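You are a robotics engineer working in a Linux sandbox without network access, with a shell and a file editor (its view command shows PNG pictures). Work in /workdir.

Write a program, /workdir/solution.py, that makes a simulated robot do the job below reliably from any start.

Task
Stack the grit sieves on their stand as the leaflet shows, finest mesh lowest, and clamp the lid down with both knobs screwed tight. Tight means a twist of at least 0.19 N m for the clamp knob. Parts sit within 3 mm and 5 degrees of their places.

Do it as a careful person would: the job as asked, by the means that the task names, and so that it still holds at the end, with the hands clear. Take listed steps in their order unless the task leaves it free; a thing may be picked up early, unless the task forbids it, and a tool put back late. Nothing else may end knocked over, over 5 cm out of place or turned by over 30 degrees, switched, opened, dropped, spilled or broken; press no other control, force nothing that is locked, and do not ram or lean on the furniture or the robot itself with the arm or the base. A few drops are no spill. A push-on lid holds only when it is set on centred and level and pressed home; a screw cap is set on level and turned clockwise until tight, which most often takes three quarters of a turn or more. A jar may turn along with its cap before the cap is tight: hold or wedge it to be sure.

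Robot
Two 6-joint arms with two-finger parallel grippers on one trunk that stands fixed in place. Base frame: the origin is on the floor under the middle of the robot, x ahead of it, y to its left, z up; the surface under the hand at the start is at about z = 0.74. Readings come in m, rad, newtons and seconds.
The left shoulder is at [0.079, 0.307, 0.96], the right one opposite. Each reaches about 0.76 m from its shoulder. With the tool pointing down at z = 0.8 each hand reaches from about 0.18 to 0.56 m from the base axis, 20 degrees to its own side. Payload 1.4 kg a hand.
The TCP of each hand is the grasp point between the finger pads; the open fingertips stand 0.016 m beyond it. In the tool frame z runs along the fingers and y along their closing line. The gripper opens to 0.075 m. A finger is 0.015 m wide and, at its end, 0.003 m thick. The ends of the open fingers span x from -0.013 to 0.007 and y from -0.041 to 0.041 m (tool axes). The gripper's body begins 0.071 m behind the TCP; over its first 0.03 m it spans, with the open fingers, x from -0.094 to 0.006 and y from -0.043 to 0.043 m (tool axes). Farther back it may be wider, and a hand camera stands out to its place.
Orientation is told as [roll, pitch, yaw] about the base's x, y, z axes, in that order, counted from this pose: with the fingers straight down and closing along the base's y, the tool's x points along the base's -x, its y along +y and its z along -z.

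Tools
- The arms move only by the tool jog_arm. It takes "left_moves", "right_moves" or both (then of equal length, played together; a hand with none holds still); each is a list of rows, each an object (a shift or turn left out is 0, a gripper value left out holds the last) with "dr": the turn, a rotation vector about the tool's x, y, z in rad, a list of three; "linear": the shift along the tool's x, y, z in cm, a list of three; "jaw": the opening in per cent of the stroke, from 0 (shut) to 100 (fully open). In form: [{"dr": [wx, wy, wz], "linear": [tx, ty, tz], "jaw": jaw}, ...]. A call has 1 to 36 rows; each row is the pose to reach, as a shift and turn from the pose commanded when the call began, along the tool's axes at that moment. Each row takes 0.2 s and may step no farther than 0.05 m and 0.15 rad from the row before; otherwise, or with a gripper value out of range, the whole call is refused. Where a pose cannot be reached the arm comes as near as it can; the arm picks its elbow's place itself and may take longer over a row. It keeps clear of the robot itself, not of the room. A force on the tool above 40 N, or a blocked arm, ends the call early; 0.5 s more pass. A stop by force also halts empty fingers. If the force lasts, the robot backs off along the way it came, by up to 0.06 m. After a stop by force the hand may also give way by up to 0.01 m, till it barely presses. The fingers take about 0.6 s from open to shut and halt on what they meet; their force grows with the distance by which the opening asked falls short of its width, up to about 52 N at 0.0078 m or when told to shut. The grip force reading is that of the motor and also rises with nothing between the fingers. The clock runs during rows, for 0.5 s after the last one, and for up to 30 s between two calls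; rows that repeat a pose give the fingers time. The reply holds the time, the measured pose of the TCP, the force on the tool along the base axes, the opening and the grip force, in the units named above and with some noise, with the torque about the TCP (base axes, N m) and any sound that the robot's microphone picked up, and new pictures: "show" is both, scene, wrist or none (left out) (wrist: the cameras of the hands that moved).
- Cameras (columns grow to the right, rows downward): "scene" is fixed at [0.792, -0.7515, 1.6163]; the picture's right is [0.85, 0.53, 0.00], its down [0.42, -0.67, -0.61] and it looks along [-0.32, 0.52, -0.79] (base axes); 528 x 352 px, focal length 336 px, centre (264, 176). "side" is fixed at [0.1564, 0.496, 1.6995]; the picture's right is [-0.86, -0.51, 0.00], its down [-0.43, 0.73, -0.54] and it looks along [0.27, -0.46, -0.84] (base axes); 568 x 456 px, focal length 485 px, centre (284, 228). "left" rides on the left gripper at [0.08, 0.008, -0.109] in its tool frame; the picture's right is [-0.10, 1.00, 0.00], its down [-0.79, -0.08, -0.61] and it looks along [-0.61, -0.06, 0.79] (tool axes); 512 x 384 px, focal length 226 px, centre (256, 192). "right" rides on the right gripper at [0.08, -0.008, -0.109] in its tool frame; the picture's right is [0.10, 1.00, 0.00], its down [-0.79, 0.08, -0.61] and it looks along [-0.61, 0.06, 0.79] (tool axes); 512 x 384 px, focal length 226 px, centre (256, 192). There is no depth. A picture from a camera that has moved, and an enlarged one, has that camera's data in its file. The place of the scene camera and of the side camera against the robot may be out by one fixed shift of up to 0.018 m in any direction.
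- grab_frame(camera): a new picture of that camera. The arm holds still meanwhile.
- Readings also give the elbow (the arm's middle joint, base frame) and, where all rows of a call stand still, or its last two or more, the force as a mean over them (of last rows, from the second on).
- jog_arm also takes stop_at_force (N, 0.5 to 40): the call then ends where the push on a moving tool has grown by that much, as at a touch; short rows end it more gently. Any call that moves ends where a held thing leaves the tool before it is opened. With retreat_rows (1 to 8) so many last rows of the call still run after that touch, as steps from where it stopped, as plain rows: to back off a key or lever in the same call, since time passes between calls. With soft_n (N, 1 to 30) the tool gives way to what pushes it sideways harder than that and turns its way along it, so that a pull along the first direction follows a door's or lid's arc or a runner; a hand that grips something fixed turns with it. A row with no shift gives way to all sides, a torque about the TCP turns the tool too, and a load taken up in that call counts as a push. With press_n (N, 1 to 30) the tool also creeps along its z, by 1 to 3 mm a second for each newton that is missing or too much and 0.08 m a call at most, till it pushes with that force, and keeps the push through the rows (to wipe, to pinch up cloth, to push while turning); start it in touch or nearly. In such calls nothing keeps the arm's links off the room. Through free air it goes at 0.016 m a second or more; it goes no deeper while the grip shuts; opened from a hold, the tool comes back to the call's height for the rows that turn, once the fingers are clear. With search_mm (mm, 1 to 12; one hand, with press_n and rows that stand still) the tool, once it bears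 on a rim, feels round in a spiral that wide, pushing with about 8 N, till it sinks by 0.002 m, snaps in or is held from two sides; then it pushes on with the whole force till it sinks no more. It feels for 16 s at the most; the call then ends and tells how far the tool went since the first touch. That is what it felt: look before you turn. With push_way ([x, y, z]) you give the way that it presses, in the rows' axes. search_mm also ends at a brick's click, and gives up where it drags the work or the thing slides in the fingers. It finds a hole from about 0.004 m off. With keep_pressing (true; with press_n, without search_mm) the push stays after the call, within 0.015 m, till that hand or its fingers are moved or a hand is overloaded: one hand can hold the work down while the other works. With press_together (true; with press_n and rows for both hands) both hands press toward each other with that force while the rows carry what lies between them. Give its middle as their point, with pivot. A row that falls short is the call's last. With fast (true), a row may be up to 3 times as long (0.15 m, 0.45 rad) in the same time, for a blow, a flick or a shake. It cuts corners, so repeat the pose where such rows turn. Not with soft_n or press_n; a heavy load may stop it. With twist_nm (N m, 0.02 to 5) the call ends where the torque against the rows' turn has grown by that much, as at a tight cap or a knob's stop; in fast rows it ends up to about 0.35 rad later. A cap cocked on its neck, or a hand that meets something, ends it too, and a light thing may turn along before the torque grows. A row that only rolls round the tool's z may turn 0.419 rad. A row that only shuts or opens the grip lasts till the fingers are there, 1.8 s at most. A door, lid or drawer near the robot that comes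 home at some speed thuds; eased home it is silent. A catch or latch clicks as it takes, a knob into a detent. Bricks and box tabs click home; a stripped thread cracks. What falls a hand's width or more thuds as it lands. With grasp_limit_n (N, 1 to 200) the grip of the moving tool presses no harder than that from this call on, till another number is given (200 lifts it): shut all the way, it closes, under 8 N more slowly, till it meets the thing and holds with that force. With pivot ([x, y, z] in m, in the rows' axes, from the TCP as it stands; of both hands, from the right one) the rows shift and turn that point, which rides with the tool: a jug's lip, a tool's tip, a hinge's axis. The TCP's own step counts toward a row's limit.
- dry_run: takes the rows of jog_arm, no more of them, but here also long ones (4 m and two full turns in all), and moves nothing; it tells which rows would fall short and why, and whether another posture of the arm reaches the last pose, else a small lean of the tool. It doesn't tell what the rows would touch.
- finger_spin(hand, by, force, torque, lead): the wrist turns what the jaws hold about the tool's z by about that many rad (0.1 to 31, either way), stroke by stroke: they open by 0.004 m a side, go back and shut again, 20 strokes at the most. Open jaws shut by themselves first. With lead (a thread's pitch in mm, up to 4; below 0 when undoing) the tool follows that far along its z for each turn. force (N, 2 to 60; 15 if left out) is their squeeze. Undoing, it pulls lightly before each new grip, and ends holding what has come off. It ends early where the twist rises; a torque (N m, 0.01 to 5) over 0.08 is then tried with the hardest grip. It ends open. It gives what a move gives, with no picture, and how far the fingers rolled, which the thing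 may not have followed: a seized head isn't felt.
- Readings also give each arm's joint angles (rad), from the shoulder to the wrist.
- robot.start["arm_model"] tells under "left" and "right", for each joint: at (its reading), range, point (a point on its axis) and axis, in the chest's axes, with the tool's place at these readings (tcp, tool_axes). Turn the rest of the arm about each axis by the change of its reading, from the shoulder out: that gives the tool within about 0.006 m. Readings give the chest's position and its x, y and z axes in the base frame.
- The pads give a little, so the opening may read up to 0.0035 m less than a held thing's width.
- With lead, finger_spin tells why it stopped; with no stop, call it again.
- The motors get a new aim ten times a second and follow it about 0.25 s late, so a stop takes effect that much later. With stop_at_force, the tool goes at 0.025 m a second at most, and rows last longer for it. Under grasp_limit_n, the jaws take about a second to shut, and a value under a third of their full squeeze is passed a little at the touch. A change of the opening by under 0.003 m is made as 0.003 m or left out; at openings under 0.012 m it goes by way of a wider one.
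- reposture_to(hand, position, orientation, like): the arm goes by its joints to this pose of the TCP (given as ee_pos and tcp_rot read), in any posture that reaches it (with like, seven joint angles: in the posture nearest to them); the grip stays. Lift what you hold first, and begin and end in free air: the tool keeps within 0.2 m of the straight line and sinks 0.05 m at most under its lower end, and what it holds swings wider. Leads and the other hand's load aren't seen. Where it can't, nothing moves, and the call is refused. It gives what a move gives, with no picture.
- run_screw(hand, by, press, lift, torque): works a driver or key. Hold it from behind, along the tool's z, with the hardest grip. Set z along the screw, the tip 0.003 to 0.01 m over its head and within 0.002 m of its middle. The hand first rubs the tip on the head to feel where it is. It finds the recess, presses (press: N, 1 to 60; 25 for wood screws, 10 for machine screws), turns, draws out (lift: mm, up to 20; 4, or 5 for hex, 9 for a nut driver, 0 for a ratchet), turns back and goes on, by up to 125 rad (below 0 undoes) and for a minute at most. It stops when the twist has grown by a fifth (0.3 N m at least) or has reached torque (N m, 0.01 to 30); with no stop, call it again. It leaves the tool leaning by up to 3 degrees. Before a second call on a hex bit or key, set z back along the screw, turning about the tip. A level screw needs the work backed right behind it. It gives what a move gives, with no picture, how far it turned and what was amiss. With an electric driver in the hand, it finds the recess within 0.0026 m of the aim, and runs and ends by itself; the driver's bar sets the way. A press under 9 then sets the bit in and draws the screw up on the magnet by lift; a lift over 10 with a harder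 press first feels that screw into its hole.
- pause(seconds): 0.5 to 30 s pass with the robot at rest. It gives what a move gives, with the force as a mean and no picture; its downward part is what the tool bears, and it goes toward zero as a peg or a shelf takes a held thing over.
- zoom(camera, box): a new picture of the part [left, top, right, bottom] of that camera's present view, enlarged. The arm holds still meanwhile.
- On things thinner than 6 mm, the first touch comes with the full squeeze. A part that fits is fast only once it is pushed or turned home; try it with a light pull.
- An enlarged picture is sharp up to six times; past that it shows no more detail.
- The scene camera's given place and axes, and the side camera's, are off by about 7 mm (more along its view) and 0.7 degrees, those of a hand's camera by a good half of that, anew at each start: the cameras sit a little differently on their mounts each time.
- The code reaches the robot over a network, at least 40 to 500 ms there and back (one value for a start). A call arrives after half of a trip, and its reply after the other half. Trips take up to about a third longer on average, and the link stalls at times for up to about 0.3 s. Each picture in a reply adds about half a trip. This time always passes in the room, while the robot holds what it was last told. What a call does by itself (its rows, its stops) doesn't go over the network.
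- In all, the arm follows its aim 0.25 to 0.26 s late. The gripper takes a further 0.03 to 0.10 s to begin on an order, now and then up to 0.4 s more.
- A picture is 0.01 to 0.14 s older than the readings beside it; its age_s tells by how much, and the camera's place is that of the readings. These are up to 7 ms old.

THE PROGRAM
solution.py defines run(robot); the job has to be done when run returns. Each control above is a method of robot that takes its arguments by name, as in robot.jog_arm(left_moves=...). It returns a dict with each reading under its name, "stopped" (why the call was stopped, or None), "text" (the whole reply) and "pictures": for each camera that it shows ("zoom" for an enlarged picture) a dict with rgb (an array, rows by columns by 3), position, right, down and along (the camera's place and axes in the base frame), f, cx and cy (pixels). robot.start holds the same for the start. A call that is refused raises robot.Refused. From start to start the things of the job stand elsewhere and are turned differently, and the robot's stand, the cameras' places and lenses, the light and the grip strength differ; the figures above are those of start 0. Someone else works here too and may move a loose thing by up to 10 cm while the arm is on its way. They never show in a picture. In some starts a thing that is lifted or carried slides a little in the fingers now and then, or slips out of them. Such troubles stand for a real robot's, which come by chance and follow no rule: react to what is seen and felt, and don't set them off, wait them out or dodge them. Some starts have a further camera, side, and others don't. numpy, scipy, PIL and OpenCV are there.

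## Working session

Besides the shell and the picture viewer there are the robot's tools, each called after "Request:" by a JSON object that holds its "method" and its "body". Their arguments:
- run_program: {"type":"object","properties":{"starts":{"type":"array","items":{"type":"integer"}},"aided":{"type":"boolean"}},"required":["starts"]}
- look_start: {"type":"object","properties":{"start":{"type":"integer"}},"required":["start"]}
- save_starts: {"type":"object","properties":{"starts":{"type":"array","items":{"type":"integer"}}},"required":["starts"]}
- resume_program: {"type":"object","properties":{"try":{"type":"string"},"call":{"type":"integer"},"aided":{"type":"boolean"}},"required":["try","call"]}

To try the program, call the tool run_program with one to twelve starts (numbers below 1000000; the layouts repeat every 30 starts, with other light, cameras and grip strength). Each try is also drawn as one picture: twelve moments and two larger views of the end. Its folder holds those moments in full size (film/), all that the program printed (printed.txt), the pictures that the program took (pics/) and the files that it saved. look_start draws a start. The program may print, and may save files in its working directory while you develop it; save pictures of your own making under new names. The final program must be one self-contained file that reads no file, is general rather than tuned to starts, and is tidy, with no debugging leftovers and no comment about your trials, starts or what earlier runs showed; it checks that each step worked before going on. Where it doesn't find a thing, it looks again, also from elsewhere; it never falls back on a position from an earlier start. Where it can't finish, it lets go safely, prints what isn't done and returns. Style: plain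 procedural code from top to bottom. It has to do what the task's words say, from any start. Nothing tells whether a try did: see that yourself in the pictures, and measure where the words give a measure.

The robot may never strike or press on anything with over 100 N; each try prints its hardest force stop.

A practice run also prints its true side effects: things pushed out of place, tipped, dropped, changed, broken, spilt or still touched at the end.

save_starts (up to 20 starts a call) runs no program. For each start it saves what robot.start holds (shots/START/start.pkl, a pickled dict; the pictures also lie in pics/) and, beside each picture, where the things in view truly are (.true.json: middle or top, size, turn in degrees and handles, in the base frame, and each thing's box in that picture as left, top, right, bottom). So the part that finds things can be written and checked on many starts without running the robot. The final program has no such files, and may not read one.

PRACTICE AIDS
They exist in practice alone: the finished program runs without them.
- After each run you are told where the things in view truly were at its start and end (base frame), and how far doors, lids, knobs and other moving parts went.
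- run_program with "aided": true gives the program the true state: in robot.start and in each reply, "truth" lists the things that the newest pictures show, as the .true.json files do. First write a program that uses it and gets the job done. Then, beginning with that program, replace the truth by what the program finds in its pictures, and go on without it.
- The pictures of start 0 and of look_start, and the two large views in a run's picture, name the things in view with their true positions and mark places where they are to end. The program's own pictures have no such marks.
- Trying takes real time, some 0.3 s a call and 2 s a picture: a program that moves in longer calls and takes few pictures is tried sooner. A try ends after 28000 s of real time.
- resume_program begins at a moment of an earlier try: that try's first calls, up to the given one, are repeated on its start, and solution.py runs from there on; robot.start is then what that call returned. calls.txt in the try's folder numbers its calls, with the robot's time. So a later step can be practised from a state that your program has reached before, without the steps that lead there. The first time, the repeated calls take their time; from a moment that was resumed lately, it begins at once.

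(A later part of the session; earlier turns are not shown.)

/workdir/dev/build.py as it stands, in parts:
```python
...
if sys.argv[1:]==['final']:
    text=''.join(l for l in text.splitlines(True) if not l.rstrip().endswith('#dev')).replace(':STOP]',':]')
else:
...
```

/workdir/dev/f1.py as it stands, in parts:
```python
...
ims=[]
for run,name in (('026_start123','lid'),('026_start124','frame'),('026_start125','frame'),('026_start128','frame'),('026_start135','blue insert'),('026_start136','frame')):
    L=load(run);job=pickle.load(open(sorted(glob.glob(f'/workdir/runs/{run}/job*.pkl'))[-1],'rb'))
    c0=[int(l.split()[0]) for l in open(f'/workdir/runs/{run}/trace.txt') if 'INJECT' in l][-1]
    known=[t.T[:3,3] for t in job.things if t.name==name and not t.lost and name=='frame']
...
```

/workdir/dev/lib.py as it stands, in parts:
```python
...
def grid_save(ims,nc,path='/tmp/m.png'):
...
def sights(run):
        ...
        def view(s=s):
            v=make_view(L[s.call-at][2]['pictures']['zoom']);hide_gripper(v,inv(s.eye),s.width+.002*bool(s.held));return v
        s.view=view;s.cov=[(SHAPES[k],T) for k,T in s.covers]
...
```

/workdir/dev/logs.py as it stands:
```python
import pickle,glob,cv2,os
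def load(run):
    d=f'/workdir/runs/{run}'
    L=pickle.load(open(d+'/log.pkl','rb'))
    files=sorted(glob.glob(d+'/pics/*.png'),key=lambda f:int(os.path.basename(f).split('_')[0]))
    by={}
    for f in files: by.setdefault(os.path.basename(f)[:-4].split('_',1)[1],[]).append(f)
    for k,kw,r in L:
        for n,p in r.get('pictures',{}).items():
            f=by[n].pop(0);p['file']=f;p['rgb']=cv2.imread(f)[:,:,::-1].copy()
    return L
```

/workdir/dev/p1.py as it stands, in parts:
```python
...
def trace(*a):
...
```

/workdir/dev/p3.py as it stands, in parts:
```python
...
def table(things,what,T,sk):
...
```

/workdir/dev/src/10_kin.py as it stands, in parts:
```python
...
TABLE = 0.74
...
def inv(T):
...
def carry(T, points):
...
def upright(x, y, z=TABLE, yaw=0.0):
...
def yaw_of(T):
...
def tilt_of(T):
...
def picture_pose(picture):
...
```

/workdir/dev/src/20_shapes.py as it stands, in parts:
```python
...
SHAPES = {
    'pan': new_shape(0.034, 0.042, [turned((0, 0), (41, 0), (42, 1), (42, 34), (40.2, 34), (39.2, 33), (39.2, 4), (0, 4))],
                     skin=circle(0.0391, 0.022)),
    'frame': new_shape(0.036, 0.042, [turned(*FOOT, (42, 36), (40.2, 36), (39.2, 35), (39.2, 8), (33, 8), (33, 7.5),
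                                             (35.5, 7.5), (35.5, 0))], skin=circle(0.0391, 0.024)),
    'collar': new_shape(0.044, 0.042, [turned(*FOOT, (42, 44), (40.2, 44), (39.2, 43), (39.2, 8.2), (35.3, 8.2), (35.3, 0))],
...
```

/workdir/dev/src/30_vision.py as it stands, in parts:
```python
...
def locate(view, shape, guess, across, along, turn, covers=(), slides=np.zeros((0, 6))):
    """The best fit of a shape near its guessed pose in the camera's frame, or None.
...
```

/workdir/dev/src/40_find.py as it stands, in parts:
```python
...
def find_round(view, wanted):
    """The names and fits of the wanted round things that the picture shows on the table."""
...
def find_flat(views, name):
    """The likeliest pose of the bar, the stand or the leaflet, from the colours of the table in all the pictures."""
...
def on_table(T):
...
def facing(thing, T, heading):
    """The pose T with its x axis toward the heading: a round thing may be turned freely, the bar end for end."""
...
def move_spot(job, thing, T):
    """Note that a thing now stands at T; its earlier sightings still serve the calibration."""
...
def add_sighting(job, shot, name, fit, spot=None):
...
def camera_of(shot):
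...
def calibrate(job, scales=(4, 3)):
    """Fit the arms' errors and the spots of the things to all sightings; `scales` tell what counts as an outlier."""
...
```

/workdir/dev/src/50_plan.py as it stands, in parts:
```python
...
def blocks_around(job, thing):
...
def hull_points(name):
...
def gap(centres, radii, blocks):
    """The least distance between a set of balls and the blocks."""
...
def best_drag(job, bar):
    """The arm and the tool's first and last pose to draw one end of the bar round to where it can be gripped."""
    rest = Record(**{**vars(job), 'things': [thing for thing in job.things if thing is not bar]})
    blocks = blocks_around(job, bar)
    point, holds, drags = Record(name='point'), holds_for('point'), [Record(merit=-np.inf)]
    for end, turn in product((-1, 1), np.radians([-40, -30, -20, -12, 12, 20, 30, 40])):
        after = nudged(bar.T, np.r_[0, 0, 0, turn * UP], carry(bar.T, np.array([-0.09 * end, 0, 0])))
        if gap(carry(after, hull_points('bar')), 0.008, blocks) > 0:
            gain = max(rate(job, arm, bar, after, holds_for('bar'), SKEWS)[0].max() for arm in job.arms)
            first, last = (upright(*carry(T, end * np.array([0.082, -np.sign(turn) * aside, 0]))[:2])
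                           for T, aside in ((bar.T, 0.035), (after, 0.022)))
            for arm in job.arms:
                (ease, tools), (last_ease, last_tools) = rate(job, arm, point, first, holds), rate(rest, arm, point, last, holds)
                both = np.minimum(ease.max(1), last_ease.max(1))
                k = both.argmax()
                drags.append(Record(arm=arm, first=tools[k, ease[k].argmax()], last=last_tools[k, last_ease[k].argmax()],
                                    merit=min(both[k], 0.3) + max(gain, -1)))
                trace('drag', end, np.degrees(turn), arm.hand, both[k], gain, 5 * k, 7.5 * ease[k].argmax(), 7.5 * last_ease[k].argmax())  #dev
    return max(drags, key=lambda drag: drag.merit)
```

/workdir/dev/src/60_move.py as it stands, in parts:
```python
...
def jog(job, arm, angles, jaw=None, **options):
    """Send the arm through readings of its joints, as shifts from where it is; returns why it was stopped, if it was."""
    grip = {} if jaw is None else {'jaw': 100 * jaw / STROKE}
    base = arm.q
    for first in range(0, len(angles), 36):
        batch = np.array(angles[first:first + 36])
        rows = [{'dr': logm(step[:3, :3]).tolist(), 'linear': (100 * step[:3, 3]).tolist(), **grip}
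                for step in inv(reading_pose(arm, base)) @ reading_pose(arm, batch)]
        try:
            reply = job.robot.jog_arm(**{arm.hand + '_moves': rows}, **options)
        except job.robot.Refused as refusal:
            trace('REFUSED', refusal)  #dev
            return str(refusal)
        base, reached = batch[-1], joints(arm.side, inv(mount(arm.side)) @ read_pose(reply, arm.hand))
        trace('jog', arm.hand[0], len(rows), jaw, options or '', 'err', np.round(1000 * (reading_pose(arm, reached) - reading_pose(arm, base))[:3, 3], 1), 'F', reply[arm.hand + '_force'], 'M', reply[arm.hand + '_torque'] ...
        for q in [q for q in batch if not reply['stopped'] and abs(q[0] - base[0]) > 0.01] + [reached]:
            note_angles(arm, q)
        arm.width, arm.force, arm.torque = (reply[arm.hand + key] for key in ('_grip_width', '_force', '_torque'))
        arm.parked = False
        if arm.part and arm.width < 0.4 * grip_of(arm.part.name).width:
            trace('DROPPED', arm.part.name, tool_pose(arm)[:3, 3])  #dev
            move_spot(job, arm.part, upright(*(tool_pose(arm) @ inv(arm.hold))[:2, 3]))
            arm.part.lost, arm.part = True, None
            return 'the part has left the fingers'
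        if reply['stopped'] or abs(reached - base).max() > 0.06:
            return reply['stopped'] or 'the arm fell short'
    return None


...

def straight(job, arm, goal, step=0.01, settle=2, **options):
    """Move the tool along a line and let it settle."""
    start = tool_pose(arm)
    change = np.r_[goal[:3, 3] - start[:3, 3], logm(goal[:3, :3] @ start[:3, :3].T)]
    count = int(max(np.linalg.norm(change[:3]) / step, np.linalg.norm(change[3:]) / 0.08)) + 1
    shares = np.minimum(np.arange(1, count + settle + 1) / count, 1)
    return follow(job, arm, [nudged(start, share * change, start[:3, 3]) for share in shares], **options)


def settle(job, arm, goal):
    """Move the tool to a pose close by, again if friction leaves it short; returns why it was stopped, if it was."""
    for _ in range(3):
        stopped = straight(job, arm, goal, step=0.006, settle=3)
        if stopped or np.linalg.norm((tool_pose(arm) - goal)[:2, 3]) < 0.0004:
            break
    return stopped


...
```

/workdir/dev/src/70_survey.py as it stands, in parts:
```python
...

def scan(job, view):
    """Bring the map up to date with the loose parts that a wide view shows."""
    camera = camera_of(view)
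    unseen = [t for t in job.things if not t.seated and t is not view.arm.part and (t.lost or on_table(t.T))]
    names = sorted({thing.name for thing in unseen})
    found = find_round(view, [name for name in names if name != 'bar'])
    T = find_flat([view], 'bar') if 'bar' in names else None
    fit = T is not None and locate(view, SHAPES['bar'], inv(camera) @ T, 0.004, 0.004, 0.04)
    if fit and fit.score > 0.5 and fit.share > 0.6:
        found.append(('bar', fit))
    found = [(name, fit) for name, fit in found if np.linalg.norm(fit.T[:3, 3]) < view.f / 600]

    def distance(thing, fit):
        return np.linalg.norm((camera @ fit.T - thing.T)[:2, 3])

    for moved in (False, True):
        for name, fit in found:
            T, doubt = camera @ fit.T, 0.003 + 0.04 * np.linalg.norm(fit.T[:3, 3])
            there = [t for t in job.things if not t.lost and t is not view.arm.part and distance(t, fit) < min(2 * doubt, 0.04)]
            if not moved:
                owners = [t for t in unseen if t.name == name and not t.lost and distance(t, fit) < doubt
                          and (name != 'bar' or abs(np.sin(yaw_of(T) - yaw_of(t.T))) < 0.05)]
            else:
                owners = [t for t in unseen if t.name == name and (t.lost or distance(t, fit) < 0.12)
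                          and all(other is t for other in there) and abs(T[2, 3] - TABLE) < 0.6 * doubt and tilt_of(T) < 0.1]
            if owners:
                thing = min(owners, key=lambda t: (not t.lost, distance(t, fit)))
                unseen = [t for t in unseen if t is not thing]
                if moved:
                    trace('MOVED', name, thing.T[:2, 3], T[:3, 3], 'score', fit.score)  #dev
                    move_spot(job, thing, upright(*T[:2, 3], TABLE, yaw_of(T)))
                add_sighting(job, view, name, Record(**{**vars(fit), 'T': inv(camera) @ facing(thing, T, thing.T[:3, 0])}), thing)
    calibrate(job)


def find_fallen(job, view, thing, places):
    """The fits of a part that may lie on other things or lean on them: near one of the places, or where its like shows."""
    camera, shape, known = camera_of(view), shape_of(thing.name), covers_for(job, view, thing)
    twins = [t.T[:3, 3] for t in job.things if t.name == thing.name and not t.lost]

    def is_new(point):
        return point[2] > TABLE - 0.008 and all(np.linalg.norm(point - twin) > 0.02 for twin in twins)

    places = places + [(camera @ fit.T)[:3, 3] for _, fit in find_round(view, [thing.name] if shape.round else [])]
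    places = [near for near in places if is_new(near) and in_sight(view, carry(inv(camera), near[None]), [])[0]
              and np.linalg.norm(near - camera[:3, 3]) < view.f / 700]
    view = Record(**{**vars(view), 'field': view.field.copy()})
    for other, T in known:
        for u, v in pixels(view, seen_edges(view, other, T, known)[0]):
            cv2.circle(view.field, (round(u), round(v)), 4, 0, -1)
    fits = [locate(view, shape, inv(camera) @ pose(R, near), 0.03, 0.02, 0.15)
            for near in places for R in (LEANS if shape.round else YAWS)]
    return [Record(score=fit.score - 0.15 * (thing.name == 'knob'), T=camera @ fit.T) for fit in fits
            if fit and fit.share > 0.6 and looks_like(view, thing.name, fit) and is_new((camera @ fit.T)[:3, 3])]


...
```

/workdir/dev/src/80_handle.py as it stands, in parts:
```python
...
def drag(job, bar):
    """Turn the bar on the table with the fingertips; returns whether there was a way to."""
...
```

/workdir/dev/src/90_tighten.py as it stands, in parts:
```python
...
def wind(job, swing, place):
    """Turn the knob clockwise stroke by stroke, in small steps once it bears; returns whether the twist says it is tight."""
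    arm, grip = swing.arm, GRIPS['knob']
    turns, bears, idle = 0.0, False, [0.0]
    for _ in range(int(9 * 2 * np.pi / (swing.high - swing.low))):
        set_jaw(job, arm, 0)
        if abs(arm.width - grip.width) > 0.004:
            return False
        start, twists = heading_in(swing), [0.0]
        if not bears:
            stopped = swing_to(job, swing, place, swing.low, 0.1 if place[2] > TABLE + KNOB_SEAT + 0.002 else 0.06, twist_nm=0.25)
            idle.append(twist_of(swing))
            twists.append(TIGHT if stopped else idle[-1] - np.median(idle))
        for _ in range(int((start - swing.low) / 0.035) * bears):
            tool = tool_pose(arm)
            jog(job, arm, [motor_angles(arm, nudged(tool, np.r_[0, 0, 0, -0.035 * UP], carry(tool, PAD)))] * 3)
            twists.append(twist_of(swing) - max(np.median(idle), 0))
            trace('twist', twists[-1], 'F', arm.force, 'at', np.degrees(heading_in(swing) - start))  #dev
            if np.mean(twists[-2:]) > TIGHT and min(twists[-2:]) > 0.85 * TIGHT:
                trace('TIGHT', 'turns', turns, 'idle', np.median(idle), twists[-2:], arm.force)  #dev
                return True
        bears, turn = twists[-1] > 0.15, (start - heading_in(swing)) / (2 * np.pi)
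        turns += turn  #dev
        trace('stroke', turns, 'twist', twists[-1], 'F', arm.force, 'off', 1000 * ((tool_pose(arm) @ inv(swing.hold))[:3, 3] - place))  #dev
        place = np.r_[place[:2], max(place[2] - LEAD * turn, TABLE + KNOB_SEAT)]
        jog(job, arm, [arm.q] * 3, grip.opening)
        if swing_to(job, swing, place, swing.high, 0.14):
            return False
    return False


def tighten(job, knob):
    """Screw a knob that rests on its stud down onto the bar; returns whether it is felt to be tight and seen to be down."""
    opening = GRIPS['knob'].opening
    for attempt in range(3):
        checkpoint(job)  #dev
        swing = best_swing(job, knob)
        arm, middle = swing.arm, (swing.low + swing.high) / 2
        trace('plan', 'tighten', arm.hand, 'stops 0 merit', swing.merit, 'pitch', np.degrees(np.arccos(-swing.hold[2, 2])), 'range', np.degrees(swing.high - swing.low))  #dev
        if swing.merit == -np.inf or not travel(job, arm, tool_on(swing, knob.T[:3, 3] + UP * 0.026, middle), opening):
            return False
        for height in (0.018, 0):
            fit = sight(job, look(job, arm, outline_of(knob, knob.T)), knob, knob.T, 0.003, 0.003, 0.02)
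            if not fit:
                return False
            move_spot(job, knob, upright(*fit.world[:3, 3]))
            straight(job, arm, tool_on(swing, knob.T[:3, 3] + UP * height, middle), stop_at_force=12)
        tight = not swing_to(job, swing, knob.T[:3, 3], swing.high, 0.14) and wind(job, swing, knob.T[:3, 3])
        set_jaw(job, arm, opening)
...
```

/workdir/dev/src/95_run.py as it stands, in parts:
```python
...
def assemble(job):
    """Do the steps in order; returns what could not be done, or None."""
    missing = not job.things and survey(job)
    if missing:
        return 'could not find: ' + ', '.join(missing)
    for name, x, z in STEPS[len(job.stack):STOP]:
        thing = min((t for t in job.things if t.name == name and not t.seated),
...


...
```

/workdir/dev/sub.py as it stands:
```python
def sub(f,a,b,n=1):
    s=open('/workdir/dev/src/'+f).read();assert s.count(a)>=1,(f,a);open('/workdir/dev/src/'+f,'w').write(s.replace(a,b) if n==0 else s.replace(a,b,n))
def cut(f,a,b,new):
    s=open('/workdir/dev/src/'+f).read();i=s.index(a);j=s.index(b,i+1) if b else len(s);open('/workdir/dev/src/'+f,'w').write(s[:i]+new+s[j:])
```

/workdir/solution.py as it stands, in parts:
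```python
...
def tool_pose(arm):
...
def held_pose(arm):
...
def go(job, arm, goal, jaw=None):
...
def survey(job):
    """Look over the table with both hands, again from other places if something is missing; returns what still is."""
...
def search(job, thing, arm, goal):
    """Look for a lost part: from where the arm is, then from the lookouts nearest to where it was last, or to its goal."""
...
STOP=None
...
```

```bash
cd /workdir/dev && cat > f3.py <<'E'
from lib import *
ims=[]
for run,at in (('026_start125',(.5,.25,.76)),('026_start136',(.35,.1,.77))):
    L=load(run)
    c0=[int(l.split()[0]) for l in open(f'/workdir/runs/{run}/trace.txt') if 'INJECT' in l][-1]
    got=[]
    for c,(n,kw,r) in enumerate(L):
        if n=='zoom' and c>c0:
            p=r['pictures']['zoom'];P=carry(inv(picture_pose(p)),np.array(at));uv=P[:2]/P[2]*p['f']+[p['cx'],p['cy']];s=p['f']/P[2]*.1
            if P[2]>0 and (uv>s*.5).all() and (uv<np.array(p['rgb'].shape[1::-1])-s*.5).all(): got.append((s,c,uv,p))
    print([(c,int(s)) for s,c,_,_ in got])
    for s,c,uv,p in sorted(got,key=lambda g:-g[0])[:3]:
        im=cv2.resize(cv2.getRectSubPix(p['rgb'][:,:,::-1].copy(),(int(2*s),int(2*s)),tuple(uv)),(260,260));cv2.putText(im,str(c),(5,20),0,.6,(0,255,255),2);ims.append(im)
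grid_save(ims,6)
E
python f3.py | cut -c1-300
```

```text
[(185, 98), (188, 125), (191, 91), (194, 112), (196, 101), (201, 74), (207, 125), (210, 103), (224, 89), (229, 88)]
[(83, 117), (87, 109), (99, 97), (107, 129), (111, 90), (116, 117), (118, 111), (129, 120), (143, 90)]
```

View /tmp/m.png

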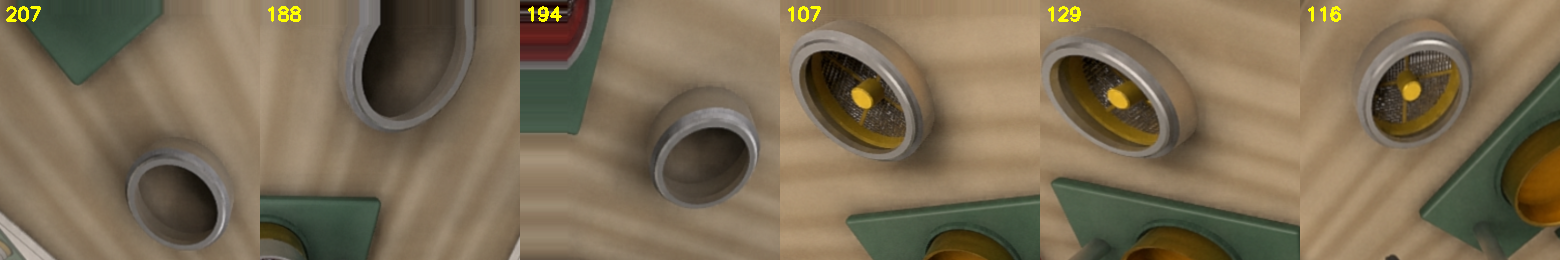

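```bash
cd /workdir/dev && cp -r src src_bak6 && python - <<'E'
from sub import *
cut('70_survey.py','def scan','def find_fallen','''def scan(job, view):
    """Bring the map up to date with the loose parts that a wide view shows on the table."""
    camera = camera_of(view)
    unseen = [t for t in job.things if not t.seated and (t.lost or on_table(t.T))]
    names = sorted({thing.name for thing in unseen})
    found = find_round(view, [name for name in names if name != 'bar'])
    T = find_flat([view], 'bar') if 'bar' in names else None
    fit = T is not None and locate(view, SHAPES['bar'], inv(camera) @ T, 0.004, 0.004, 0.04)
    if fit and fit.score > 0.5 and fit.share > 0.6:
        found.append(('bar', fit))
    found = [(name, fit) for name, fit in found if np.linalg.norm(fit.T[:3, 3]) < view.f / 600]

    def distance(thing, T):
        return np.linalg.norm((T - thing.T)[:2, 3])

    def is_still_at(thing, T, doubt):
        return not thing.lost and distance(thing, T) < doubt and (thing.name != 'bar' or abs(np.sin(yaw_of(inv(thing.T) @ T))) < 0.05)

    def may_be_at(thing, T, doubt):
        footprint = carry(upright(*T[:2, 3], TABLE + 0.004, yaw_of(T)), 0.8 * hull_points(thing.name))
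        return ((thing.lost or distance(thing, T) < 0.12) and abs(T[2, 3] - TABLE) < 0.6 * doubt and tilt_of(T) < 0.1
                and all(other is thing or other.lost or distance(other, T) > min(2 * doubt, 0.04) for other in job.things)
                and gap(footprint, 0, blocks_around(job, thing)) > 0)

    for test in (is_still_at, may_be_at):
        for name, fit in found:
            T = camera @ fit.T
            owners = [t for t in unseen if t.name == name and test(t, T, 0.003 + 0.04 * np.linalg.norm(fit.T[:3, 3]))]
            if owners:
                thing = min(owners, key=lambda t: (not t.lost, distance(t, T)))
                unseen = [t for t in unseen if t is not thing]
                if test is may_be_at:
                    trace('MOVED', name, thing.T[:2, 3], T[:3, 3], 'score', fit.score)  #dev
                    move_spot(job, thing, upright(*T[:2, 3], TABLE, yaw_of(T)))
                add_sighting(job, view, name, Record(**{**vars(fit), 'T': inv(camera) @ facing(thing, T, thing.T[:3, 0])}), thing)
    calibrate(job)


''')
sub('70_survey.py',"all(np.linalg.norm(point - twin) > 0.02 for twin in twins)","all(np.hypot(*(point - twin)[:2]) > 0.035 or point[2] > twin[2] + 0.022 for twin in twins)")
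E
grep -n "def is_new" -A2 src/70_survey.py; ls /workdir/runs/026_start126/job*; python build.py 026_start126:$(ls /workdir/runs/026_start126/job* | sed -n 3p | grep -o '[0-9]*\.pkl' | cut -d. -f1) STOP=2
```

```text
119:    def is_new(point):
120-        return point[2] > TABLE - 0.008 and all(np.hypot(*(point - twin)[:2]) > 0.035 or point[2] > twin[2] + 0.022 for twin in twins)
121-
/workdir/runs/026_start126/job0048.pkl
/workdir/runs/026_start126/job0071.pkl
/workdir/runs/026_start126/job0084.pkl
/workdir/runs/026_start126/job0096.pkl
/workdir/runs/026_start126/job0106.pkl
/workdir/runs/026_start126/job0116.pkl
/workdir/runs/026_start126/job0126.pkl
/workdir/runs/026_start126/job0136.pkl
/workdir/runs/026_start126/job0146.pkl
/workdir/runs/026_start126/job0156.pkl
/workdir/runs/026_start126/job0166.pkl
/workdir/runs/026_start126/job0176.pkl
/workdir/runs/026_start126/job0186.pkl
/workdir/runs/026_start126/job0196.pkl
/workdir/runs/026_start126/job0206.pkl
/workdir/runs/026_start126/job0216.pkl
1737 lines
```

Request:
{"method": "resume_program", "body": {"try": "026_start126", "call": 84, "aided": true}}

```text
start 126: the program ran to its end; ended at 269 s after 32 calls; force stops 0; side effects: none; picture: runs/027_start126/film.png
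truly, at the start (base frame, m): sieve stand middle [0.477, 0.054, 0.863], turned -85.0 degrees; catch pan middle [0.247, 0.158, 0.757], turned -172.0 degrees; sieve frame middle [0.464, 0.225, 0.758], turned -76.0 degrees; red mesh insert middle [0.47, -0.128, 0.752], turned -95.0 degrees; sieve frame middle [0.304, 0.275, 0.758], turned 110.0 degrees; yellow mesh insert middle [0.294, -0.347, 0.752], turned -163.0 degrees; sieve frame middle [0.559, 0.513, 0.758], turned -124.0 degrees; green mesh insert middle [0.365, -0.165, 0.752], turned -178.0 degrees; sieve frame middle [0.455, 0.35, 0.758], turned -176.0 degrees; blue mesh insert middle [0.46, -0.234, 0.752], turned -88.0 degrees; filling collar middle [0.328, 0.465, 0.762], turned -65.0 degrees; sieve lid middle [0.248, -0.142, 0.755], turned -79.0 degrees; clamp bar middle [0.348, 0.074, 0.746], turned -81.0 degrees; clamp knob middle [0.615, -0.301, 0.747], turned -95.0 degrees; clamp knob middle [0.323, -0.24, 0.747], turned -63.0 degrees
truly, at the end (base frame, m): sieve stand middle [0.477, 0.054, 0.863], turned -85.0 degrees; catch pan middle [0.478, 0.054, 0.773], turned 104.0 degrees; sieve frame middle [0.477, 0.054, 0.8], turned -64.0 degrees; red mesh insert middle [0.47, -0.128, 0.752], turned -95.0 degrees; sieve frame middle [0.304, 0.275, 0.758], turned 110.0 degrees; yellow mesh insert middle [0.294, -0.347, 0.752], turned -163.0 degrees; sieve frame middle [0.559, 0.513, 0.758], turned -124.0 degrees; green mesh insert middle [0.365, -0.165, 0.752], turned -178.0 degrees; sieve frame middle [0.455, 0.35, 0.758], turned -176.0 degrees; blue mesh insert middle [0.46, -0.234, 0.752], turned -88.0 degrees; filling collar middle [0.328, 0.465, 0.762], turned -65.0 degrees; sieve lid middle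 [0.248, -0.142, 0.755], turned -79.0 degrees; clamp bar middle [0.348, 0.074, 0.746], turned -81.0 degrees; clamp knob middle [0.615, -0.301, 0.747], turned -95.0 degrees; clamp knob middle [0.323, -0.24, 0.747], turned -63.0 degrees
The sieves are stacked and clamped.
```

```bash
cd /workdir/dev && python st.py 027 | cut -c1-220; sed -n '/^369 plan/,/^379 plan/p' /workdir/runs/026_start127/trace.txt | cut -c1-190;  sed -n '/^360 plan/,/^368 plan/p' /workdir/runs/026_start138/trace.txt | cut -c1-190; sed -n '/^203 plan/,/^222 plan/p' /workdir/runs/026_start139/trace.txt | cut -c1-190
```

```text
== 027_start126 The sieves are stacked and clamped.
 FALLEN frame 0.537 [0.347 0.108 0.751] 0.504
  92 frame  r30  m m m d[-1.2 0.1 1.0]0.2 l[0.578 0.078 0] real time 201.8 cpu 43.6
369 plan bar left stops 0 ease 0.552 0.68 pitch 40.0 off [-0.008 0] to [0.462 0.062 0.961]
370   jog l 16 0.048  err [0.3 1.7 -0.5] F [-1.8 2.8 -0.3] M [0.02 0 -0.01] w 47.6 
371   flat bar 0.391
372   see bar sc 0.89 sh 0.66 d [1.0 -0.5 -0.6] tilt 1.1 sd [0.9 0.3 0.3] v0372_183.jpg
373   jog l 8 None  err [-0.3 -1.5 -1.1] F [-0.6 1.4 0.1] M [-0.01 0 0.02] w 47.6 
374   see bar sc 0.70 sh 0.82 d [-0.1 -0.4 -0.3] tilt 1.1 sd [0.1 0.1 0.1] v0374_184.jpg
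375   jog l 1 None  err [-0.8 0.6 -3.4] F [0.4 -0.8 -0.9] M [0.02 0.04 0.01] w 47.6 
376   jog l 4 None {'stop_at_force': 12} err [0 -0.3 4.0] F [0.2 1.2 -0.1] M [-0.01 -0.03 0.03] w 47.6 
377   jog l 4 0  err [5.4 -1.5 5.6] F [-1.4 1.4 3.2] M [0.01 -0.02 0.02] w 0 
377 width 0
378   jog l 4 0.048  err [0 -5.3 1.2] F [-0.6 0 3.2] M [0.04 -0.01 0.03] w 47.9 
379   jog l 9 None  err [-3.7 5.9 -11.4] F [-0.6 0.2 0.4] M [0 0 0.01] w 47.9 
379 plan bar right stops 0 ease 0.553 0.553 pitch 45.0 off [-0.048 0] to [0.462 0.062 0.961]
360 plan bar left stops 1 ease 0.753 0.751 pitch 40.0 off [-0.048 0] to [0.555 0.006 0.96]
361   jog r 25 None  err [-1.2 -0.2 2.4] F [1.0 -0.4 -0.1] M [-0.01 0.01 -0.01] w 39.8 
362   jog l 26 0.048  err [0.2 -0.2 0.9] F [-0.7 0.2 -0.8] M [0.01 -0.04 -0.01] w 47.5 
363   flat bar 0.467
364   see bar sc 0.88 sh 0.92 d [0.6 0.1 0.5] tilt 0.1 sd [0.2 0.2 0.3] v0364_182.jpg
365   jog l 8 None  err [0.7 -1.5 -0.3] F [0.4 0 -0.2] M [-0.02 0.01 -0.03] w 47.5 
366   see bar sc 0.07 sh 1.00 d [4.2 5.4 5.3] tilt 0.6 sd [0.5 0.4 0.3] v0366_183.jpg
367   jog l 8 None  err [-0.1 0.4 -1.5] F [0.5 -0.2 -0.9] M [0 0.01 0.03] w 47.5 
368   flat bar 0.323
368 FALLEN bar 0.629 [0.427 -0.018 0.773] 1.3
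368 plan bar right stops 1 ease 0.771 0.804 pitch 50.0 off [-0.009 0] to [0.555 0.006 0.96]
203 plan frame left stops 0 ease 0.33 0.256 pitch 55.0 off [-0.009 0.041] to [0.46 -0.264 0.866]
204   jog r 20 None  err [0.4 0.6 2.2] F [-0.1 -0.8 -0.1] M [0 -0.01 0.01] w 29.9 
205   jog l 17 0.022  err [0.6 1.0 0.9] F [-0.4 -0.3 -0.2] M [-0.02 0.02 0.04] w 22.0 
206   flat bar -0
207   see frame sc 0.46 sh 0.90 d [2.6 -2.4 0.9] tilt 0.2 sd [0.1 0.1 0.1] v0207_95.jpg
208   jog l 7 None  err [0.5 -0.5 0.4] F [0.7 -0.1 0.3] M [-0.02 0 -0.02] w 22.0 
209   see frame sc 0.42 sh 1.00 d [2.1 -0.1 -0.1] tilt 0.2 sd [0.1 0.1 0] v0209_96.jpg
210   jog l 1 None  err [0.3 0.8 0.2] F [-0.3 -1.8 0.1] M [-0.01 0.01 0] w 22.0 
211   jog l 5 None {'stop_at_force': 12} err [0.3 -0.9 0.7] F [0.6 -0.2 1.8] M [0.01 -0.01 -0.01] w 22.0 
212   jog l 4 0  err [0.2 0.2 -1.1] F [-1.3 0.1 0.2] M [0.02 -0.02 0.03] w 3.3 
212 width 3.3
213   jog l 10 None  err [-1.8 -0.1 -2.3] F [0.4 0.3 -1.2] M [0.04 -0.01 -0.02] w 3.3 
214   see frame sc 0.46 sh 0.90 d [-2.9 1.4 1.2] tilt 1.8 sd [0.1 0.1 0.1] v0214_97.jpg
214   see frame sc 0.47 sh 0.90 d [-2.9 1.4 1.3] tilt 1.9 sd [0.1 0.1 0.1] v0214_98.jpg
215   jog l 3 None  err [0.5 0.5 0.1] F [-0.1 -0.2 -0.4] M [0.03 -0.04 0] w 3.3 
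216   see frame sc 0.47 sh 0.90 d [0 0.1 -0] tilt 0.4 sd [0.1 0.1 0.1] v0216_99.jpg
216   see frame sc 0.47 sh 0.90 d [0 0.1 -0] tilt 0.4 sd [0.1 0.1 0.1] v0216_100.jpg
217   jog l 8 None {'stop_at_force': 12} err [0 0.5 0.6] F [-0.3 0.6 0.1] M [0.03 0 0.02] w 3.3 
218   jog l 6 None {'stop_at_force': 12} err [2.0 0.4 1.3] F [0.5 -0.3 0.4] M [-0.04 -0.02 -0.03] w 3.3 
219   see frame sc 0.40 sh 0.89 d [-0 0 0.1] tilt 0.1 sd [0.1 0.1 0.1] v0219_101.jpg
219   see frame sc 0.40 sh 0.89 d [-0 0 0.1] tilt 0.1 sd [0.1 0.1 0.1] v0219_102.jpg
219 down [1.8 0.8 0.3] tilt 0.139
220   jog l 4 0.022  err [0.1 0.3 -0.2] F [-0.3 0.4 -0.5] M [-0.02 -0.02 -0.01] w 22.2 
221   jog l 9 None  err [-0.5 -0.6 0.2] F [0.3 -0.2 -1.4] M [-0.01 0 0] w 22.2 
222   see frame sc 0.46 sh 0.88 d [1.6 0.4 0.8] tilt 0.1 sd [0.1 0.1 0.1] v0222_103.jpg
222 plan frame left stops 1 ease 0.999 1 pitch 0 off [-0.003 -0.041] to [0.32 -0.05 0.74]
```

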